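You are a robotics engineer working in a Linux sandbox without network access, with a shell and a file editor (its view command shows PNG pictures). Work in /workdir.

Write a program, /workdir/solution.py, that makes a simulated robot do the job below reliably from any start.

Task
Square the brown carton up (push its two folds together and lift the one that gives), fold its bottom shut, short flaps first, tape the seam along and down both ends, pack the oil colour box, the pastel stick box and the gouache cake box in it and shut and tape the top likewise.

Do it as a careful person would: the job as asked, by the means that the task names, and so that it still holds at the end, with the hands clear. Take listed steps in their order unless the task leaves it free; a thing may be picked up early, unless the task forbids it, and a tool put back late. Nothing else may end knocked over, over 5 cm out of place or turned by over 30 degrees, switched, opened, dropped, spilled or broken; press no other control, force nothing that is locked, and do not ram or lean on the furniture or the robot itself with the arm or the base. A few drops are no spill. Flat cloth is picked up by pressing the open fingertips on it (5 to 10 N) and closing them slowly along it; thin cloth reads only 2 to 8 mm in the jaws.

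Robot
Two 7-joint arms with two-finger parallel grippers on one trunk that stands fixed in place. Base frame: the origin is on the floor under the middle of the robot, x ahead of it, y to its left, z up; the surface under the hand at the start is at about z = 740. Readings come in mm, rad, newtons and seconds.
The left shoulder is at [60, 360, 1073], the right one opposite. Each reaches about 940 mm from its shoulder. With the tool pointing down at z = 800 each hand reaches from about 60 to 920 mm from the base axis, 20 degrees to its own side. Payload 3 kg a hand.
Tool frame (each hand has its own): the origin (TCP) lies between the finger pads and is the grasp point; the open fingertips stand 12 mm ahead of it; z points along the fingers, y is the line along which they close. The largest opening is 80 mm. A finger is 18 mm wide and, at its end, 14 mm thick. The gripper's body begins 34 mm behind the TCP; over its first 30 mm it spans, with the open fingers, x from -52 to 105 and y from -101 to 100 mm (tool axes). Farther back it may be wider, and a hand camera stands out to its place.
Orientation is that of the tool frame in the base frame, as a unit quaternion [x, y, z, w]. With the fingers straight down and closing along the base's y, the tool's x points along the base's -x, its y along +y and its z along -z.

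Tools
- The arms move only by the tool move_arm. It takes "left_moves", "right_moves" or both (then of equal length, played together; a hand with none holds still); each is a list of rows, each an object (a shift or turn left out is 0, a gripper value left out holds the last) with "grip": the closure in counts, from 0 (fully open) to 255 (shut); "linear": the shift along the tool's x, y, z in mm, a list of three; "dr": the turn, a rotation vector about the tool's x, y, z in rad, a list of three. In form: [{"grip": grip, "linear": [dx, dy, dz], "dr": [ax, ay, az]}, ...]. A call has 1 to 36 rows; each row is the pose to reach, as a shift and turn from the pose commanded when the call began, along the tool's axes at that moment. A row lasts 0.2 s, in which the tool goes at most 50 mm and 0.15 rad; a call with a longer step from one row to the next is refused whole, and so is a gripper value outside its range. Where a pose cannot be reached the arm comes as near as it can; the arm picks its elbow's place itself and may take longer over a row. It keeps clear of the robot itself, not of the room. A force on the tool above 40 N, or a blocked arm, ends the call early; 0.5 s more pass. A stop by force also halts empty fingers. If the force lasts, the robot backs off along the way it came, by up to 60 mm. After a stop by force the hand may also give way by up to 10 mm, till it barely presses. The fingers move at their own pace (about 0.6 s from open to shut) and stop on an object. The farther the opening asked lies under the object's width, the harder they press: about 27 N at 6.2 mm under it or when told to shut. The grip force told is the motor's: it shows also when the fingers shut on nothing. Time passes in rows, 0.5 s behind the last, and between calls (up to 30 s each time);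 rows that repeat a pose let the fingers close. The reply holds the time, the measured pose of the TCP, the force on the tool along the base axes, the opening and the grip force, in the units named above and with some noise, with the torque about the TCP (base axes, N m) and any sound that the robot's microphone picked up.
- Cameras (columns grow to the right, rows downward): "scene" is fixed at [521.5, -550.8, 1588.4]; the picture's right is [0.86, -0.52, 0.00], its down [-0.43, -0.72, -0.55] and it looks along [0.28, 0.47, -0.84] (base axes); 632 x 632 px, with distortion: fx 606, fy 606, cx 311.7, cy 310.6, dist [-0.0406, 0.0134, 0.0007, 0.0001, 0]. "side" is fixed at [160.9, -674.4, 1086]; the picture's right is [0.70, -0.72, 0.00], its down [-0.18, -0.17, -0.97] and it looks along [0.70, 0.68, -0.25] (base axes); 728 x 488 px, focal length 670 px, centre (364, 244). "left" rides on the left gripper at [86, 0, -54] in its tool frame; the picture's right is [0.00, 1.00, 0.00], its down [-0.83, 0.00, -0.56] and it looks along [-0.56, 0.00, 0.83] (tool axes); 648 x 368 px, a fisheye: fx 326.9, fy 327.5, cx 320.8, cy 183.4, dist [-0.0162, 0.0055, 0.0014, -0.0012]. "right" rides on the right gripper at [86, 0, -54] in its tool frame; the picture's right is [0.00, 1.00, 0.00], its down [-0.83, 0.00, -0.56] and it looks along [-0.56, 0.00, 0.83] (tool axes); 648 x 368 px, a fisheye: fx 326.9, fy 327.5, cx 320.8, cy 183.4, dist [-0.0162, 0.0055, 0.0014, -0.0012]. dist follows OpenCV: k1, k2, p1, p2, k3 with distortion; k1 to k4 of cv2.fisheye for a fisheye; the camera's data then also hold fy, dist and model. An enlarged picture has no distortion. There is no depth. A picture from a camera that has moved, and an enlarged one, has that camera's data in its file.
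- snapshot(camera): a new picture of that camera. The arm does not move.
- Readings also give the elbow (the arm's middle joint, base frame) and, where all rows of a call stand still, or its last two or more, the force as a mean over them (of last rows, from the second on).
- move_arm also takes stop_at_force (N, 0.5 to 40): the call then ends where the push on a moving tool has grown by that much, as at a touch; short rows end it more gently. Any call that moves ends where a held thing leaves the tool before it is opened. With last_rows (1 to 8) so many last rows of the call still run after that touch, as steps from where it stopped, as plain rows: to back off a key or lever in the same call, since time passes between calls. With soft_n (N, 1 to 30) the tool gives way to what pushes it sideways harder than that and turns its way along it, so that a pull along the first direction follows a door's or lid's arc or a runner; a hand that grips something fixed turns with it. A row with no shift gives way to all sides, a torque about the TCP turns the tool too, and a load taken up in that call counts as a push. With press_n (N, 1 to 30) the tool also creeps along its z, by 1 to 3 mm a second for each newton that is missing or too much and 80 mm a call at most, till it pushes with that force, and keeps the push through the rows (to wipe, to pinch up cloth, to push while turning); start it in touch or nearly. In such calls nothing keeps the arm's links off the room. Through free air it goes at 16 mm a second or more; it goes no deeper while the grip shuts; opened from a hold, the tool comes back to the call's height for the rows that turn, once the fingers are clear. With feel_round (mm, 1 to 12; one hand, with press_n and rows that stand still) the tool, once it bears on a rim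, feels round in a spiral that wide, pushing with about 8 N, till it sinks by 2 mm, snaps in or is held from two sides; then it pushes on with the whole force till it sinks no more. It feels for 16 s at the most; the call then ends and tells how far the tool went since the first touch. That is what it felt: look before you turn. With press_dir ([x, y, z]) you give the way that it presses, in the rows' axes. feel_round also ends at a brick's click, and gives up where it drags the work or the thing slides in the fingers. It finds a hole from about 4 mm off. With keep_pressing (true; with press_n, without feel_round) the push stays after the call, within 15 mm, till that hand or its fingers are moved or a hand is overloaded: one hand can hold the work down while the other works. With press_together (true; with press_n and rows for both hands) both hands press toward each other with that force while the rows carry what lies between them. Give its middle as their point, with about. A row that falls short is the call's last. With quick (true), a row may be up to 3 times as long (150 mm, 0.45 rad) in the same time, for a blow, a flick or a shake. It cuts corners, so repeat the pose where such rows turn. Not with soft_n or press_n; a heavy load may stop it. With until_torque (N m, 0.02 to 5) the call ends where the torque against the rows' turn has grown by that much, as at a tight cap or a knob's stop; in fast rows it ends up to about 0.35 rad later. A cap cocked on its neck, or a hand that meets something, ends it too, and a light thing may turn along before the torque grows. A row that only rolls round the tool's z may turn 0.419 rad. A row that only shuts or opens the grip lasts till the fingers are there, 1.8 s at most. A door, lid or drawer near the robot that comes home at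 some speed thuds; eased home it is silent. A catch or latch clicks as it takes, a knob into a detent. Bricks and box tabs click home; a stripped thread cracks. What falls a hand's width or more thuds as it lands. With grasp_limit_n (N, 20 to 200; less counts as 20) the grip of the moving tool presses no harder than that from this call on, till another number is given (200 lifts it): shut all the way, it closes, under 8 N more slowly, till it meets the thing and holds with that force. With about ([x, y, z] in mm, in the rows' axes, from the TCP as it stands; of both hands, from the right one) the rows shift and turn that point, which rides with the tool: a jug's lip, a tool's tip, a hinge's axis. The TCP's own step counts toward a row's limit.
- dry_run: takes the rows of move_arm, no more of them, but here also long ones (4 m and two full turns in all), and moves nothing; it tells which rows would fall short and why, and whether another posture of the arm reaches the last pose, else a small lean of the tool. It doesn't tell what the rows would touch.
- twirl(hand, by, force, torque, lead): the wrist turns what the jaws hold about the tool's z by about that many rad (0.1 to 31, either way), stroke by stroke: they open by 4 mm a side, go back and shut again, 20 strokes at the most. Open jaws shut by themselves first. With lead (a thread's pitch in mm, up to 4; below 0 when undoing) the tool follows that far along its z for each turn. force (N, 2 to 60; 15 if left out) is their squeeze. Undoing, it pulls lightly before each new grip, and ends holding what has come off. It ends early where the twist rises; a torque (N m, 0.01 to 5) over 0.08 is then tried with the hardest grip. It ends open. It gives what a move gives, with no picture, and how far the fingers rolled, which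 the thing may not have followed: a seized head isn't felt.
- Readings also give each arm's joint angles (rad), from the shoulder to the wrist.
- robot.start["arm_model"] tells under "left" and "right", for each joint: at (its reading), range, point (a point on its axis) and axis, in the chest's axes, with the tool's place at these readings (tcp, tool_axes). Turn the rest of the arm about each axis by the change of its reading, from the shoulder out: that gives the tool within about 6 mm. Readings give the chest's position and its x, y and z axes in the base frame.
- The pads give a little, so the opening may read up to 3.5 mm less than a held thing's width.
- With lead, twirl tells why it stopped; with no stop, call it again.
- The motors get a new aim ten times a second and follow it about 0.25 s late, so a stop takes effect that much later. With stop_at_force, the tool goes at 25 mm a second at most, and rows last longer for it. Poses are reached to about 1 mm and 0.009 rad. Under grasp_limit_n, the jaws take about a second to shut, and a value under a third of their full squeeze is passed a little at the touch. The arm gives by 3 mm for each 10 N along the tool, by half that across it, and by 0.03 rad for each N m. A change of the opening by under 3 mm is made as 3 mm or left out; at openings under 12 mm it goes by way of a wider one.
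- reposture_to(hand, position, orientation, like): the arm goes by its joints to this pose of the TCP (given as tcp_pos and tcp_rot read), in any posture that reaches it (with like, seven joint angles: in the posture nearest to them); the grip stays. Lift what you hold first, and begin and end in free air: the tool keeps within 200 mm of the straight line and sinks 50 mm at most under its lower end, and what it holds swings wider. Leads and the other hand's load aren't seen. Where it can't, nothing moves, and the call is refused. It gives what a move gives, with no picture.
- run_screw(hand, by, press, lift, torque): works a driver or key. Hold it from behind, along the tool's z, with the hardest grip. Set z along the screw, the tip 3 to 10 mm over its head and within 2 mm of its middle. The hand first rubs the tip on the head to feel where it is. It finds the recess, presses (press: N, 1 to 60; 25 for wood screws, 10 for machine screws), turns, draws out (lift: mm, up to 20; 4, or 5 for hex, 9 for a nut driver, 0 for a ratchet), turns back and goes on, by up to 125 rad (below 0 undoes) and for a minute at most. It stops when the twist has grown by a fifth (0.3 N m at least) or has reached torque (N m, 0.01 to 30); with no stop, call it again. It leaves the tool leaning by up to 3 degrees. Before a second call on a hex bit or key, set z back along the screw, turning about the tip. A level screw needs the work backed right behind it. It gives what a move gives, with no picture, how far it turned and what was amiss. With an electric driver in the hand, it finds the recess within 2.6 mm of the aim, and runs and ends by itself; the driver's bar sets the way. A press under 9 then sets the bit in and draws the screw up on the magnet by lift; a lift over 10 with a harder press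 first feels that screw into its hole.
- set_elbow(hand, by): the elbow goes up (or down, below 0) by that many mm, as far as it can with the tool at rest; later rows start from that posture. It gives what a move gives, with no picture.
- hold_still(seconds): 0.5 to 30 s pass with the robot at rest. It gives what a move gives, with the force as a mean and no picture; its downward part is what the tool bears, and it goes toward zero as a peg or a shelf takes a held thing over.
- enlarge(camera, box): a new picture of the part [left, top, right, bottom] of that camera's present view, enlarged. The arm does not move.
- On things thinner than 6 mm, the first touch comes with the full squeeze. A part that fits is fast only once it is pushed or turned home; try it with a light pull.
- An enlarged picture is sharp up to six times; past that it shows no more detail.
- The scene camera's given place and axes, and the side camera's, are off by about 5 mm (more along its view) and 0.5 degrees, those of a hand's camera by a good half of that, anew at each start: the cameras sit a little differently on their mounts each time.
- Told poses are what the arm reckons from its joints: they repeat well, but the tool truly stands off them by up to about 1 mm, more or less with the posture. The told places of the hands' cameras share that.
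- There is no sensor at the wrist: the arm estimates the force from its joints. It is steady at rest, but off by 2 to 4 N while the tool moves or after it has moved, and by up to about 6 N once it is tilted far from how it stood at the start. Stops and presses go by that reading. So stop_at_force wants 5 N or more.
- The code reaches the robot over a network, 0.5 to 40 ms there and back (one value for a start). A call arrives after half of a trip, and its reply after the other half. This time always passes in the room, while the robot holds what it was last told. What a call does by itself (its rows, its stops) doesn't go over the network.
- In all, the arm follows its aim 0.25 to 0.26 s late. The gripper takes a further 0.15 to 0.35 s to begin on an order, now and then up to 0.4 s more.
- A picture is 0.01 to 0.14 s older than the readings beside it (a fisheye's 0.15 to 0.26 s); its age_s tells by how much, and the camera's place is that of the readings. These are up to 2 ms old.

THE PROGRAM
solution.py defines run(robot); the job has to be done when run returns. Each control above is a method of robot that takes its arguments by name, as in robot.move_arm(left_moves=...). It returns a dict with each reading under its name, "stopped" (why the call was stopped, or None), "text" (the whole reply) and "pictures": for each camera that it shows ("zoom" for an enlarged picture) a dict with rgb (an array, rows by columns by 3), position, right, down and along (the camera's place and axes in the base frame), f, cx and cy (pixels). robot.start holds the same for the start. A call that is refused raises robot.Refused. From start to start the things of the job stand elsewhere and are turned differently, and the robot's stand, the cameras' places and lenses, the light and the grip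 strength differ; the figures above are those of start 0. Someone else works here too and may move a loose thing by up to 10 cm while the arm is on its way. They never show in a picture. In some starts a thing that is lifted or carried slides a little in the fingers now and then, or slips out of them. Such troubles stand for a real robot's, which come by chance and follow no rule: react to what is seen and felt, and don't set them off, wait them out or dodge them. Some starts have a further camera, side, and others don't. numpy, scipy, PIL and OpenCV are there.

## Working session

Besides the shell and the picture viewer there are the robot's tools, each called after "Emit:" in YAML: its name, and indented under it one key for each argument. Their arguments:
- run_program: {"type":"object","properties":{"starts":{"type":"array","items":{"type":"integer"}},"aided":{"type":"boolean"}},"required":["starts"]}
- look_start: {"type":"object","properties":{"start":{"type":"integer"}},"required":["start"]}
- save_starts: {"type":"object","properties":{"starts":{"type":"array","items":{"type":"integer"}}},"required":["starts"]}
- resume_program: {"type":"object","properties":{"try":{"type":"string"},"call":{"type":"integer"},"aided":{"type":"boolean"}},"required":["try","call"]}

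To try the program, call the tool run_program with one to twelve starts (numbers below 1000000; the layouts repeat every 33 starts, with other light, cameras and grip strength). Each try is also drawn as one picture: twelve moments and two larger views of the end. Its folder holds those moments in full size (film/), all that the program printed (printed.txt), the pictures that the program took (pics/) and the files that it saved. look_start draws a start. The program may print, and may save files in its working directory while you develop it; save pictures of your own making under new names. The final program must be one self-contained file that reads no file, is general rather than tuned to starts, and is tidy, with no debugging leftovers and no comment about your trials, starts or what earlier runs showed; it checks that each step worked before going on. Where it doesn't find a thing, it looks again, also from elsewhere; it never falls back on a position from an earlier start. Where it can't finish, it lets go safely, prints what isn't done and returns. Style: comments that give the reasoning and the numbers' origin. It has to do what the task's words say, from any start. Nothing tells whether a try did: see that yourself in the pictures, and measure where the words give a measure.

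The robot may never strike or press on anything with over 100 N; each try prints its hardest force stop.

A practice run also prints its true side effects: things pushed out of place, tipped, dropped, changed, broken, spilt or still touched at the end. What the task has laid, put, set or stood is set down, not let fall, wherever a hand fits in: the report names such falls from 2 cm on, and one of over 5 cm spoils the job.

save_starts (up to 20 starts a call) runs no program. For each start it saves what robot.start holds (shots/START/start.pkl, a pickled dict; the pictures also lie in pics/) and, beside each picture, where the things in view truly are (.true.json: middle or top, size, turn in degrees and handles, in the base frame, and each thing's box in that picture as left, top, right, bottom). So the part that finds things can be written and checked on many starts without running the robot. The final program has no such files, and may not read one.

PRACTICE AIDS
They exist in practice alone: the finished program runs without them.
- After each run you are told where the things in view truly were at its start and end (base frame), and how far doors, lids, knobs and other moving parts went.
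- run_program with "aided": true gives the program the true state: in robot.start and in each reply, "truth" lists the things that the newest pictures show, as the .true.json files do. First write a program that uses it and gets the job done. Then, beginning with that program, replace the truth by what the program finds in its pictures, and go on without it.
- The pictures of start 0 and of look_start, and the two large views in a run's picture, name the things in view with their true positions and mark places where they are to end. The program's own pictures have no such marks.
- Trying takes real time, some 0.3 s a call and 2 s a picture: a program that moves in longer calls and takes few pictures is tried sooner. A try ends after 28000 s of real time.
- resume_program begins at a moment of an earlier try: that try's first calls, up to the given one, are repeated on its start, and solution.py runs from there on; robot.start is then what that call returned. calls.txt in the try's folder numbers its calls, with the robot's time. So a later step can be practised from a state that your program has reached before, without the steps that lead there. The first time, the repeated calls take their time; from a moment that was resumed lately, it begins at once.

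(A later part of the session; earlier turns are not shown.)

```bash
cd /workdir && wc -l src/*.py && ls dev
```

```text
  277 src/a_base.py
  104 src/b_eyes.py
  433 src/b_sight.py
  741 src/c_steps.py
   21 src/d_run.py
   32 src/y_run.py
   92 src/z_dev.py
 1700 total
b_truth.py
callat
cam.py
cl.py
e1.py
env.py
fl.py
gn.py
kin.py
last.sh
lg
lib0.py
m
mk.sh
mock.py
mont.py
ob.py
pk.py
pr
sq.py
summ.py
t_card.py
tail.py
tv.py
x1.py
```

```bash
cd /workdir && cat src/a_base.py
```

```text
"""Erect a flat carton, tape its bottom, pack three paint boxes, tape its top.

Lengths are in mm, angles in degrees, forces in N; poses are (position, rotation matrix) in the base frame.
"""
from contextlib import suppress
from dataclasses import dataclass, field

import cv2
import numpy as np
from scipy.optimize import minimize
from scipy.spatial.transform import Rotation

# ---------------------------------------------------------------- the things and the robot

TABLE = 740.0                      # height of the bench, from the task's description

# The carton. Creases lie in the middle of the card, so they are a card's thickness wider than the inside.
CARD = 3.6
LENGTH, WIDTH = 220.0, 150.0       # walls from crease to crease
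END, SIDE = 111.6, 76.6            # from the middle to the hinges of the short and of the long flaps
FLAP = 75.0
WALL = 96.0                        # height of the long walls
SHORT_DROP = 4.0                   # the short flaps are hinged a card's thickness lower, to lie under the long ones
FLAT_SIZE = (2 * FLAP + WALL, LENGTH + WIDTH)
RIM_UPRIGHT = TABLE + CARD / 2 + WALL        # long flaps' hinges, with the carton on its shut bottom
RIM_INVERTED = TABLE + FLAP + 1.0 + WALL     # and with it standing on its open top flaps

# The boxes, lowest of the pile first: length, width, height.
BOXES = {'oil colour box': (125.0, 52.0, 30.0), 'pastel stick box': (95.0, 50.0, 26.0),
         'gouache cake box': (110.0, 44.0, 22.0)}

# The tape gun in its own axes: origin in the middle of its outline, x to the nose, z across its flat sides.
GUN_LEVEL = TABLE + 29.0                     # its middle plane when it lies on its side
GUN_GRIP = np.array([-54.0, -17.5, 0.0])     # on the handle, as near to the roll as the fingers fit
GUN_ROLL = np.array([34.0, 10.0, 25.0])      # the middle of the roll's upper side
GUN_ROLLER = np.array([140.5, -51.0, 0.0])
ROLLER_RADIUS = 12.0

TIP = 12.5                         # fingertips ahead of the TCP
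FINGER = 9.0                       # half a finger's width
OUTWARD = {'left': 1, 'right': -1}
SHOULDER = {'left': np.array([60.0, 360.0, 1073.0]), 'right': np.array([60.0, -360.0, 1073.0])}
HANDS = ('left', 'right')
DOWN = np.diag([-1.0, 1.0, -1.0])  # fingers down, closing along y, camera on the robot's side
UP = np.array([0.0, 0.0, 1.0])


class Trouble(Exception):
    """A step did not go as planned."""


class Slipped(Trouble):
    """What the fingers held has left them."""


class OutOfReach(Trouble):
    """An arm came to the end of a joint's range."""


# ---------------------------------------------------------------- geometry

def vec(*values):
    return np.array(values, float)


def unit(v):
    return np.asarray(v, float) / np.linalg.norm(v)


def cos_sin(angle):
    return np.cos(np.radians(angle)), np.sin(np.radians(angle))


def rot(axis, angle):
    return Rotation.from_euler(axis, angle, degrees=True).as_matrix()


def wrap(angle, around=0.0, period=360.0):
    return (angle - around + period / 2) % period - period / 2 + around


def bearing(v):
    return np.degrees(np.arctan2(v[1], v[0]))


def pointing_down(yaw, lean=0.0):
    """Fingers down, turned by yaw; a positive lean raises the camera's side, a negative one lowers it."""
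    return rot('z', yaw) @ rot('y', lean) @ DOWN


def in_reach(hand, position, rotation):
    """Whether the wrist's centre, 210 behind the TCP and 88 toward the arm, stays 10 short of the stretched arm."""
    wrist = position - 210 * rotation[:, 2] - SHOULDER[hand]
    along = wrist @ rotation[:, 2]
    return np.hypot(along, np.sqrt(wrist @ wrist - along ** 2) - 88) < 705


@dataclass
class Place:
    """A point and a turn about the vertical: the axes in which a step's moves are laid out."""
    origin: np.ndarray
    yaw: float

    @property
    def turn(self):
        return rot('z', self.yaw)

    def at(self, x, y, z=0.0):
        return self.origin + self.turn @ vec(x, y, z)

    def pose(self, position, rotation):
        return self.at(*position), self.turn @ rotation

    def local(self, points):
        return (points - self.origin) @ self.turn

    def is_near(self, other, distance, angle):
        return np.linalg.norm((self.origin - other.origin)[:2]) < distance and abs(wrap(self.yaw - other.yaw)) < angle


@dataclass
class Standing(Place):
    """The carton on end: origin in the middle of its upper rim, x along the seam and away from the robot."""
    skew: float = 0.0                                                # by how much it is out of square
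    flaps: np.ndarray = field(default_factory=lambda: np.zeros(4))   # near, far, right, left; 0 upright, 90 shut


# ---------------------------------------------------------------- the arms

def counts(opening):
    return int(round(255 * (1 - np.clip(opening, 0, 80) / 80)))


class Arms:
    """Moves the hands along poses given in the base frame, and keeps the last readings."""

    def __init__(self, robot):
        self.robot = robot
        self.last = robot.start
        self.aim = {hand: self.pose(hand) for hand in HANDS}     # rows count from the pose last commanded
        self.holding = dict.fromkeys(HANDS)
        self.heard = ''

    def pose(self, hand):
        return (np.array(self.last[hand + '_tcp_pos'], float),
                Rotation.from_quat(self.last[hand + '_tcp_rot']).as_matrix())

    def force(self, hand):
        return np.array(self.last[hand + '_contact_force'], float)

    def opening(self, hand):
        return self.last[hand + '_opening']

    def _call(self, method, **arguments):
        self.last = getattr(self.robot, method)(**arguments)
        self.heard += ' '.join(line for line in self.last['text'].split('\n') if line.startswith('heard'))

    def _steps(self, ways, step, turn):
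        """Cuts the hands' ways into rows, so that both reach each of their way points together."""
        here = {hand: self.aim[hand] for hand in ways}
        steps = []
        for points in zip(*ways.values()):
            legs = {}
            for hand, (position, rotation) in zip(ways, points):
                p, r = here[hand]
                here[hand] = (p if position is None else position, r if rotation is None else rotation)
                legs[hand] = (p, here[hand][0] - p, r, Rotation.from_matrix(here[hand][1] @ r.T).as_rotvec())
            n = max(max(np.linalg.norm(shift) / step, np.degrees(np.linalg.norm(spin)) / turn)
                    for _, shift, _, spin in legs.values())
            n = max(1, int(np.ceil(n)))
            steps += [{hand: (p + shift * i / n, Rotation.from_rotvec(spin * i / n).as_matrix() @ r)
                       for hand, (p, shift, r, spin) in legs.items()} for i in range(1, n + 1)]
        return steps

    def _row(self, hand, pose, opening):
        p, r = self.aim[hand]
        row = {'linear': (r.T @ (pose[0] - p)).tolist(), 'dr': Rotation.from_matrix(r.T @ pose[1]).as_rotvec().tolist()}
        return row if opening is None else {**row, 'grip': counts(opening)}

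    def move(self, ways, step=45.0, turn=8.0, opening=None, until_force=None):
        """Plays {hand: [(position, rotation), ...]}, at most step mm and turn degrees a row; None keeps what is.

        With until_force it tells whether a touch ended the move; any other stop raises Trouble.
        """
        steps = self._steps(ways, step, turn)
        options = {} if until_force is None else {'stop_at_force': until_force}
        restarts = 0
        while steps:
            batch = steps[:36]
            rows = {hand + '_moves': [self._row(hand, s[hand], opening) for s in batch] for hand in ways}
            self._call('move_arm', **rows, **options)
            stopped = self.last['stopped'] or ''
            if not stopped and 'out of reach' not in self.last['text']:
                self.aim.update(batch[-1])
                steps = steps[36:]
                continue
            self.aim.update({hand: self.pose(hand) for hand in ways})
            if 'left the tool' in stopped:
                hand = 'left' if 'left hand' in stopped else 'right'
                if self.holding[hand] or restarts > 3:
                    self.holding[hand] = None
                    raise Slipped(f'something slipped from the {hand} hand')
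                # Shut fingers that push card count as holding it, and stop when it parts from them: just go on.
                restarts += 1
                gaps = [sum(np.linalg.norm(s[hand][0] - self.aim[hand][0]) for hand in ways) for s in batch]
                rest = steps[int(np.argmin(gaps)):]
                steps = self._steps({hand: [s[hand] for s in rest] for hand in ways}, step, turn)
            elif stopped and until_force is not None:
                return True
            else:
                raise Trouble(stopped) if stopped else OutOfReach('a pose was out of reach')
        return False

    def go(self, hand, *way, **options):
        return self.move({hand: way}, **options)

    def both(self, pose, *stations, **options):
        """Moves both hands through pose(hand, *station) for each station."""
        return self.move({hand: [pose(hand, *station) for station in stations] for hand in HANDS}, **options)

    def shift(self, hand, by, **options):
        return self.go(hand, (self.aim[hand][0] + by, None), **options)

    def trim(self, *hands):
        """In free air, takes the readings for the aim, so that the arm's small lag is not carried into fine work."""
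        self.aim.update({hand: self.pose(hand) for hand in hands})

    def grip(self, hand, opening, limit=200):
        """A limit on the force stays, and slows the fingers, until it is lifted by 200."""
        self._call('move_arm', **{hand + '_moves': [{'grip': counts(opening)}]}, grasp_limit_n=limit)

    def rest(self, seconds=0.5):
        self._call('hold_still', seconds=seconds)

    def yaw(self, hand):
        """The yaw of a hand that points down, counted on past 180 as its last joint has it."""
        position, rotation = self.aim[hand]
        by_joint = OUTWARD[hand] * np.degrees(self.last[hand + '_joint angles'][6]) + bearing(position - SHOULDER[hand])
        return wrap(bearing(rotation[:, 1]) - 90, by_joint)

    def swing(self, hand, position, yaw, lean=0.0):
        """The way to a downward pose that turns the hand the way round that its last joint allows."""
        p0, r0 = self.aim[hand]
        yaw0, lean0 = self.yaw(hand), np.degrees(np.arcsin(r0[2, 0]))
        yaw = wrap(yaw, bearing(position - SHOULDER[hand]) - 45 * OUTWARD[hand])     # the joint runs from -209 to 119
        return [(p0 + (position - p0) * k, pointing_down(yaw0 + (yaw - yaw0) * k, lean0 + (lean - lean0) * k))
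                for k in (1 / 3, 2 / 3, 1)]

    def travel(self, hand, position, yaw, lean=0.0, **options):
        self.travel_together({hand: (position, yaw, lean)}, **options)

    def travel_together(self, goals, **options):
        """Through free air to {hand: (position, yaw, lean)}; an arm that has wound itself up starts afresh."""
        with suppress(OutOfReach):
            self.move({hand: self.swing(hand, *goal) for hand, goal in goals.items()}, **options)
            # With the upper arm upright, joints 1 and 3 are in line and may creep against each other.
            if all(abs(self.last[hand + '_joint angles'][2]) < 1.9 for hand in goals):
                return
        self.park(*goals)
        self.move({hand: self.swing(hand, *goal) for hand, goal in goals.items()}, **options)

    def park(self, *hands):
        """Up and aside, and into the plain elbow-up posture, from which every step's poses are well in range."""
        for hand in hands:
            side = OUTWARD[hand]
            home, yaw = vec(500, side * 380, 1100), -side * 45
            p = self.aim[hand][0]
            # What is left undone here by a joint at its end, the change of posture makes up for.
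            with suppress(OutOfReach):
                self.go(hand, (vec(p[0], p[1], max(p[2], 1000)), None))
            with suppress(OutOfReach):
                self.go(hand, *self.swing(hand, home, yaw), opening=None if self.holding[hand] else 80)
            if np.linalg.norm(self.aim[hand][0] - home) > 1 or abs(self.last[hand + '_joint angles'][2]) > 0.4:
                self._call('reposture_to', hand=hand, position=home.tolist(),
                           orientation=Rotation.from_matrix(pointing_down(yaw)).as_quat().tolist(),
                           like=[0.0, -0.2, 0.0, 2.2, 0.0, 1.1, -np.pi / 4])
                self.trim(hand)
```

```bash
cd /workdir && sed -n 1,380p src/c_steps.py
```

```text
# ---------------------------------------------------------------- room on the bench

def outline(place, length, width, spacing=8.0):
    """Points all over a rectangle."""
    x, y = np.meshgrid(*(np.linspace(-s / 2, s / 2, int(s / spacing) + 2) for s in (length, width)))
    return place.origin + np.column_stack([x.ravel(), y.ravel(), 0 * x.ravel()]) @ place.turn.T


def clearance(points, rectangles):
    """The least distance, seen from above, from the points to any (place, length, width)."""
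    gaps = [np.linalg.norm(np.maximum(np.abs(place.local(points)[:, :2]) - vec(length, width) / 2, 0), axis=1).min()
            for place, length, width in rectangles]
    return min(gaps, default=1e3)


PACK_LEAN = 22.0       # at this lean the hand, 166 across camera and motor, passes between the spread flaps
PACK_OFFSET = 9.0      # and this far toward its camera from the carton's middle it has equal room on both sides
SHELF = 250.0          # boxes wait left of this y, clear of the flat carton and of the hands that turn it over


class Job:
    """The steps of the task. Each looks before it acts and checks what it did."""

    def __init__(self, robot):
        self.arms = Arms(robot)
        self.eyes = Eyes(robot, self.arms)
        self.edge = self.left_end = self.spot = None
        self.flat = self.sleeve = self.carton = None      # the carton while it is flat, lies open, stands
        self.gun = self.gun_home = None                   # the gun, and its own place while it is away from there
        self.boxes = {}                                   # those that are not packed yet
        self.squeeze = 19.0                               # mm by which each hand pushes into its fold: about 28 N
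        self.passes = 0                                   # of the gun over the seam at hand

    def survey(self):
        self.edge, self.left_end, self.flat, self.gun, self.boxes = self.eyes.survey()
        # The carton is to stand near the front edge, away from the instruction card, but not so near the robot that
        # the gun's arm is cramped; a little turned, which brings its far end nearer the right shoulder.
        self.spot = Place(vec(max(self.edge + 126, 625), -75, 0), -6.0)

    def back_off(self):
        """Sets down what the hands hold and takes them out of the way, so that a step can begin afresh."""
        arms = self.arms
        for hand in HANDS:
            with suppress(Trouble):
                if arms.holding[hand] == 'gun':
                    arms.shift(hand, max(self.carton.origin[2] + 260 - arms.aim[hand][0][2], 0) * UP, step=25)
                    self.return_gun()
                elif arms.holding[hand]:
                    arms.shift(hand, (TABLE + 14 - arms.aim[hand][0][2]) * UP, step=5, until_force=7)
                    arms.holding[hand] = None
                    arms.grip(hand, min(arms.opening(hand) + 25, 80))
            with suppress(Trouble):
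                arms.shift(hand, -60 * arms.aim[hand][1][:, 2], step=20)
            with suppress(Trouble):
                arms.park(hand)

    # ------------------------------------------------------------ boxes

    def obstacles(self, but):
        things = [(place, *BOXES[name][:2]) for name, place in self.boxes.items() if name != but]
        return things + ([(self.flat, *FLAT_SIZE)] if self.flat else [])

    def box_grasp(self, name, lean, offsets):
        """The left hand's grasp across a box with most room for the fingers: (position, yaw, room), or None."""
        box, (_, width, _) = self.boxes[name], BOXES[name]
        best = None
        for yaw in (box.yaw, box.yaw + 180):
            joint = wrap(yaw - bearing(box.origin - SHOULDER['left']), -45)
            for offset in offsets:
                hand = Place(Place(box.origin, yaw).at(-offset, 0, -3), yaw)     # pads on the upper 15 mm of the box
                if not -198 < joint < 108 or not all(
                        in_reach('left', hand.at(0, 0, z), pointing_down(yaw, lean)) for z in (0, 100)):
                    continue
                fingers = np.vstack([outline(Place(hand.at(0, s * (width / 2 + 19), 0), yaw), 22, 20) for s in (-1, 1)])
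                room = clearance(fingers, self.obstacles(name))
                score = min(room, 8) - 0.1 * abs(offset) - 0.005 * abs(joint + 90)
                if best is None or score > best[0]:
                    best = (score, hand.origin, yaw, room)
        return best and best[1:]

    def any_grasp(self, name):
        for lean in (0.0, PACK_LEAN):
            grasp = self.box_grasp(name, lean, (0, 12, -12, 24, -24))
            if grasp and grasp[2] > 2:
                return lean, (0, 12, -12, 24, -24)
        return None

    def pick(self, name, lean, offsets):
        """Lifts a box with the left hand. Tells how the hand's yaw and place relate to the box; None if it failed."""
        arms, (_, width, _) = self.arms, BOXES[name]
        for _ in range(4):
            grasp = self.box_grasp(name, lean, offsets)
            if not grasp:
                return None
            position, yaw, _ = grasp
            arms.travel('left', position + 100 * UP, yaw, lean, opening=width + 20)
            expected, self.boxes[name] = self.boxes[name], self.eyes.box(name, self.boxes[name])
            if np.linalg.norm(self.boxes[name].origin - expected.origin) < 15:
                break
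        grasp = self.box_grasp(name, lean, offsets)
        if not grasp or grasp[2] < 1:
            return None
        position, yaw, _ = grasp
        arms.trim('left')
        arms.travel('left', position + 32 * UP, yaw, lean)
        if not arms.go('left', (position, None), step=10, until_force=10):
            arms.grip('left', 0, limit=20)           # the gentlest grip there is
            if width - 5.5 < arms.opening('left') < width + 2:
                arms.holding['left'] = name
                with suppress(Slipped):
                    arms.go('left', (position + 45 * UP, None), step=15)
                    return Place(self.boxes[name].origin, yaw).local(position)
            arms.grip('left', width + 20)
        arms.go('left', (position + 100 * UP, None))
        self.boxes[name] = self.eyes.box(name, self.boxes[name])
        return None

    def release(self, name, position):
        """Lowers the held box the last bit, gently in case it sits lower in the fingers than thought, and lets go."""
        self.arms.go('left', (position, None), step=5, until_force=7)
        self.arms.holding['left'] = None
        self.arms.grip('left', BOXES[name][1] + 14)

    def shelf_place(self, name):
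        """The nearest place on the left that leaves room round the box for the open fingers."""
        length, width, height = BOXES[name]
        gap = self.left_end + 10          # the next bench, which is as high, begins 20 from this one
        places = [Place(vec(x, y, TABLE + height), 0.0) for y in np.arange(SHELF + 5, SHELF + 300, 10)
                  for x in np.arange(self.edge + 85, 795, 20) if abs(y - gap) > width / 2 + 2]
        return next(p for p in places if clearance(outline(p, length - 20, width + 60), self.obstacles(name)) > 22)

    def is_shelved(self, name):
        box = self.boxes[name]
        grasp = self.box_grasp(name, PACK_LEAN, (PACK_OFFSET,))
        return outline(box, *BOXES[name][:2])[:, 1].min() > SHELF - 35 and grasp and grasp[2] > 5

    def shelve(self, name, lean, offsets):
        held = self.pick(name, lean, offsets)
        if held is None:
            return
        target = self.shelf_place(name)
        yaw = 180.0 if lean or wrap(self.arms.yaw('left') + 90, 45) < 0 else 0.0
        position = Place(target.origin, yaw).at(*held)
        try:
            self.arms.travel('left', position + 45 * UP, yaw, lean)
            self.arms.go('left', (position + 12 * UP, None), step=20)
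            self.release(name, position)
            self.boxes[name] = target
        except Slipped:
            self.boxes[name] = Place(self.arms.pose('left')[0] * vec(1, 1, 0) + target.origin[2] * UP, 0.0)
        self.arms.go('left', (self.arms.aim['left'][0] * vec(1, 1, 0) + 870 * UP, None), opening=80)
        self.boxes[name] = self.eyes.box(name, self.boxes[name])

    def draw_nearer(self, name):
        """Slides a box that cannot be grasped toward the left shoulder, or out of a jam, under a leaning fingertip."""
        arms, box, lean = self.arms, self.boxes[name], 40.0

        def pose(hand, point, heading):
            rotation = pointing_down(heading + 180, lean)
            return point - TIP * rotation[:, 2] + FINGER * rotation[:, 0], rotation

        def plan():
            others, options = self.obstacles(name), []
            for hand in HANDS:
                heading = bearing(box.origin - SHOULDER[hand])
                if not in_reach(hand, *pose(hand, box.origin, heading)):
                    continue
                start_gap = min(clearance(outline(box, *BOXES[name][:2]), others), 6)
                for direction in range(0, 360, 15):
                    for distance in range(15, 200, 15):
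                        end = Place(Place(box.origin, direction).at(distance, 0), box.yaw)
                        points = outline(end, *BOXES[name][:2])
                        gap = clearance(points, others)
                        if (gap < max(start_gap, 1) or not in_reach(hand, *pose(hand, end.origin, heading))
                                or points[:, 0].min() < self.edge + 15 or end.origin[0] > box.origin[0] + 5):
                            break
                        far = np.linalg.norm((end.origin - SHOULDER['left'])[:2])
                        options.append((max(far, 745) - 2 * min(gap, 45) + 0.05 * distance + 20 * (hand == 'right'),
                                        hand, heading, end))
            if not options:
                raise Trouble(f'the {name} can be neither grasped nor slid')
            return min(options, key=lambda option: option[0])[1:]

        hand, heading, _ = plan()
        arms.park('left' if hand == 'right' else 'right')
        above = Place(box.origin, heading).at(-70, 0, 110)
        arms.travel(hand, above, heading + 180, 20, opening=80)
        box = self.boxes[name] = self.eyes.box(name, box, hand)
        planned, heading, end = plan()
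        if planned == hand:
            arms.travel(hand, pose(hand, box.origin + 25 * UP, heading)[0], heading + 180, lean, opening=2)
            arms.trim(hand)
            # 3.5 mm give about 8 N: the fingers' friction is twice the bench's, so the box follows.
            arms.go(hand, pose(hand, box.origin + 6 * UP, heading), step=8)
            arms.go(hand, pose(hand, box.origin - 3.5 * UP, heading), step=2.5)
            arms.go(hand, pose(hand, end.origin - 3.5 * UP, heading), step=15)
            arms.go(hand, pose(hand, end.origin + 30 * UP, heading), step=20)
            arms.travel(hand, Place(end.origin, heading).at(-70, 0, 110), heading + 180, 20, opening=80)
            self.boxes[name] = self.eyes.box(name, end, hand)
        if hand == 'right':
            arms.park('right')

    def clear_bench(self):
        """Puts the boxes aside: the carton needs their room, and some lie too far off to be taken as packing needs."""
        for _ in range(14):
            waiting = sorted((name for name in self.boxes if not self.is_shelved(name)),
                             key=lambda name: np.linalg.norm(self.boxes[name].origin - SHOULDER['left']))
            if not waiting:
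                return self.arms.park('left')
            ready = [name for name in waiting if self.any_grasp(name)]
            if ready:
                self.shelve(ready[0], *self.any_grasp(ready[0]))
            else:
                self.draw_nearer(waiting[0])
        raise Trouble('the boxes could not be put aside')

    # ------------------------------------------------------------ from flat to standing

    def lay_out_flat(self):
        """Slides the flat carton under the right hand's fingertips to where each hand has one fold before it."""
        arms = self.arms
        target = Place(vec(max(self.edge + 115, 660), -12, TABLE), 0.0)
        for _ in range(8):
            self.flat = flat = self.eyes.flat(self.flat)
            turn = wrap(target.yaw - flat.yaw)
            if np.linalg.norm(flat.origin - target.origin) < 18 and abs(turn) < 4:
                return
            turn = np.clip(1.25 * turn, -120, 120)     # it lags behind the fingers' turn by about a quarter
            yaw = 20 - turn / 2
            arms.travel('right', flat.at(0, 0, 60), yaw, opening=80)
            arms.trim('right')
            press = (12.4 + TIP - 6) * UP             # 6 mm into its top layer are about 14 N
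            arms.go('right', (flat.origin + press + 10 * UP, None), step=12)
            arms.go('right', (flat.origin + press, None), step=2)
            # Its corners swing 222 out, so a large turn is made near the front edge, away from the instruction card.
            pivot = target.origin if abs(turn) < 25 else vec(self.edge + 125, target.origin[1], TABLE)
            arms.go('right', (pivot + press, None), (None, pointing_down(yaw + turn / 2)),
                    (None, pointing_down(yaw + turn)), (target.origin + press, None), step=20, turn=5)
            arms.shift('right', 60 * UP)
            self.flat = target
        raise Trouble('the flat carton could not be slid into place')

    def square_up(self, angle):
        """Pushes the folds together, lifts the one that gives, and opens the sleeve from this angle to past square.

        A crease springs back to about half of its largest bend, so the sleeve is opened far past 90. For that it
        rests on its lower middle crease as a diamond; its two lower walls rise by `left` and `right` degrees.
        """
        arms = self.arms
        crease = Place(self.sleeve.at(0, -LENGTH / 2, 3.5), self.sleeve.yaw)

        def finger(hand, left, right, press, above=0.0):
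            folds = {'left': LENGTH * vec(0, *cos_sin(left)), 'right': WIDTH * vec(0, *cos_sin(180 - right))}
            inward = unit(folds['right'] - folds['left']) * OUTWARD[hand]
            # Past 40 degrees the hand leans out, or its body would meet the upper wall that rises beside it.
            lean = max(0, (right if hand == 'left' else left) - 40)
            rotation = pointing_down(-90 * OUTWARD[hand], -lean)
            on_side = rotation @ vec(FINGER + 3, 0, -9.5 if hand == 'left' else -6)    # the fold bulges by 3
            return crease.pose(folds[hand] + on_side + press * inward + above * UP, rotation)

        def level(angle, press):
            cos, sin = cos_sin(angle)
            left = np.degrees(np.arctan2(WIDTH * sin, LENGTH + WIDTH * cos))
            return left, angle - left, press

        for hand in HANDS:       # both fingers of a hand stand within the 88 mm that the walls are high
            above, rotation = finger(hand, 0, angle, -14, 70)
            arms.travel(hand, above, crease.yaw - 90 * OUTWARD[hand], np.degrees(np.arcsin(rotation[2, 0])), opening=37)
        arms.trim(*HANDS)
        arms.both(finger, (0, angle, -14, 20))
        arms.both(finger, (0, angle, -14), step=8)
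        if self.flat:
            arms.both(finger, (0, 1, self.squeeze), step=5)
            arms.both(finger, (2.5, 1, self.squeeze), (5, 2, self.squeeze), step=4)
            arms.both(finger, (8, 6, 14), level(40, 6), step=10)
            if (arms.force('left') - arms.force('right')) @ crease.turn[:, 1] / 2 > 14:
                arms.both(finger, (3, 2, 3), (0, 1, -14), (0, 1, -14, 70), step=10)
                self.squeeze = min(self.squeeze + 2.5, 23.5)      # the hands stop at 40 N
                return
        else:
            arms.both(finger, (0, angle + 5, 6), level(angle + 20, 5), step=8)
        arms.both(finger, *(level(a, np.interp(a, (60, 105), (4, 2))) for a in (60, 90, 105, 120, 131) if a > angle + 20), step=10)
        # Ease it down on its long wall while its spring still holds it between the fingers.
        arms.both(finger, (36, 80, 2), (28, 72, 2), (19, 67, 2), (10, 64, 2), step=10, turn=4)
        arms.both(finger, (9, 64, -12), (9, 64, -35, 10), (9, 64, -45, 50), step=10)

    def stand_up(self, angle):
        """Takes the lying sleeve by its upper bottom flap and stands it bottom up, with the seam away from the robot."""
        arms, sleeve = self.arms, self.sleeve
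        cos, sin = cos_sin(angle)
        level = rot('y', -90) @ pointing_down(90)           # pointing away from the robot, closing up and down
        depth = 26.0
        grasp = vec(-WALL / 2 - FLAP + depth, -WIDTH * cos, WIDTH * sin + 5)
        arms.travel('right', sleeve.at(-110, -120, 260), 90, opening=50)
        arms.go('right', sleeve.pose(grasp + vec(-65, -100, 70), rot('y', -45) @ pointing_down(90)),
                sleeve.pose(grasp + vec(-60, 0, 0), level))
        arms.go('right', sleeve.pose(grasp, level), step=20)
        arms.grip('right', 0, limit=20)
        if not 1.5 < arms.opening('right') < 6:
            arms.grip('right', 50)
            raise Trouble('the flap was missed')
        arms.holding['right'] = 'carton'
        # It is still 17 out of square. The first short flap will square it, which turns it by that and shifts it.
        place = Place(self.spot.at(-6, -20), self.spot.yaw + 15)
        foot = place.at(-21, -SIDE + 3, RIM_INVERTED + FLAP - depth)
        arms.go('right', sleeve.pose(grasp + 80 * UP, level), step=30)
        arms.go('right', (vec(foot[0] - 30, 30, 1020), rot('y', -45) @ pointing_down(90)),
                (vec(foot[0] + 15, -20, 1015), pointing_down(90)), (foot + 35 * UP, pointing_down(place.yaw)), step=35, turn=6)
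        arms.go('right', (foot - 8 * UP, None), step=5, until_force=7)
        arms.holding['right'] = None
        arms.grip('right', 34)
        arms.shift('right', 80 * UP)
        self.carton = Standing(place.at(0, 0, RIM_INVERTED), place.yaw, -17.0)

    def erect(self):
        for _ in range(6):
            if self.carton:
                return self.look()
            angle = 2.0
            if self.sleeve:
                self.sleeve, angle = self.eyes.lying(self.sleeve)
                self.flat = Place(self.sleeve.at(0, -WIDTH / 2), self.sleeve.yaw) if angle < 9 else None
                self.arms.park(*HANDS)
            if self.flat:
                self.lay_out_flat()
                self.sleeve, angle = Place(self.flat.at(0, WIDTH / 2), self.flat.yaw), 1.0
            if angle < 60:
                self.square_up(angle)
                self.arms.park(*HANDS)
            else:
                self.stand_up(angle)
        raise Trouble('the carton does not open')

    # ------------------------------------------------------------ shutting an end

    def look(self, flaps=None, hands=HANDS):
        """Measures the standing carton anew; flaps are the angles that they should have by now."""
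        if flaps is not None:
            self.carton.flaps = vec(*flaps)
        self.carton = self.eyes.standing(self.carton, hands)
        return self.carton

    def make_way(self, for_hand):
        other = 'right' if for_hand == 'left' else 'left'
        self.arms.go(other, (self.carton.at(-50, OUTWARD[other] * 260, 200), None))

    def crease_short_flap(self, hand):
        """Bends the near (left hand) or far (right hand) short flap in to 120, so that it stays at about 60.

        The empty carton slides under half a newton, so the fingertips bear down on the flap's edge as they lead it.
        The hand works 33 off the middle, where a long flap passes between its body and its camera.
        """
        arms, carton, side = self.arms, self.carton, OUTWARD[hand]
        index = 0 if hand == 'left' else 1
        across = rot('z', carton.skew)
        hinge = vec(-side * END, 0, -SHORT_DROP) + across @ vec(0, side * 33, 0)
        rotation = pointing_down(-90 * side)

        def on_edge(angle, above=0.0):
            cos, sin = cos_sin(angle)
            press = np.interp(angle, (20, 45), (3, 0))
            point = across @ vec(side * (FLAP * sin - CARD / 2 * cos - 4), 0, FLAP * cos + CARD / 2 * sin)
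            return carton.pose(hinge + point + (TIP - press + above) * UP, rotation)

        begin = carton.flaps[index]
        if begin < 30:
            self.make_way(hand)
            arms.travel(hand, on_edge(begin, 35)[0], carton.yaw - 90 * side, opening=2)
            arms.trim(hand)
            arms.go(hand, on_edge(begin, 8), step=20)
            arms.go(hand, *(on_edge(a) for a in np.linspace(begin, 90, 13)), step=8)
            arms.go(hand, *(on_edge(a, 4) for a in (75, 60, 45)), on_edge(45, 80), step=20)
            flaps = carton.flaps.copy()
            flaps[index] = 45
            carton.origin = carton.at(0, -1.5 * carton.skew)
            carton.yaw, carton.skew = carton.yaw + carton.skew, 0.2 * carton.skew
            carton = self.look(flaps)
        # A second stroke, on its face, bends it further. Deeper, the camera's stalk would meet the long flap.
```

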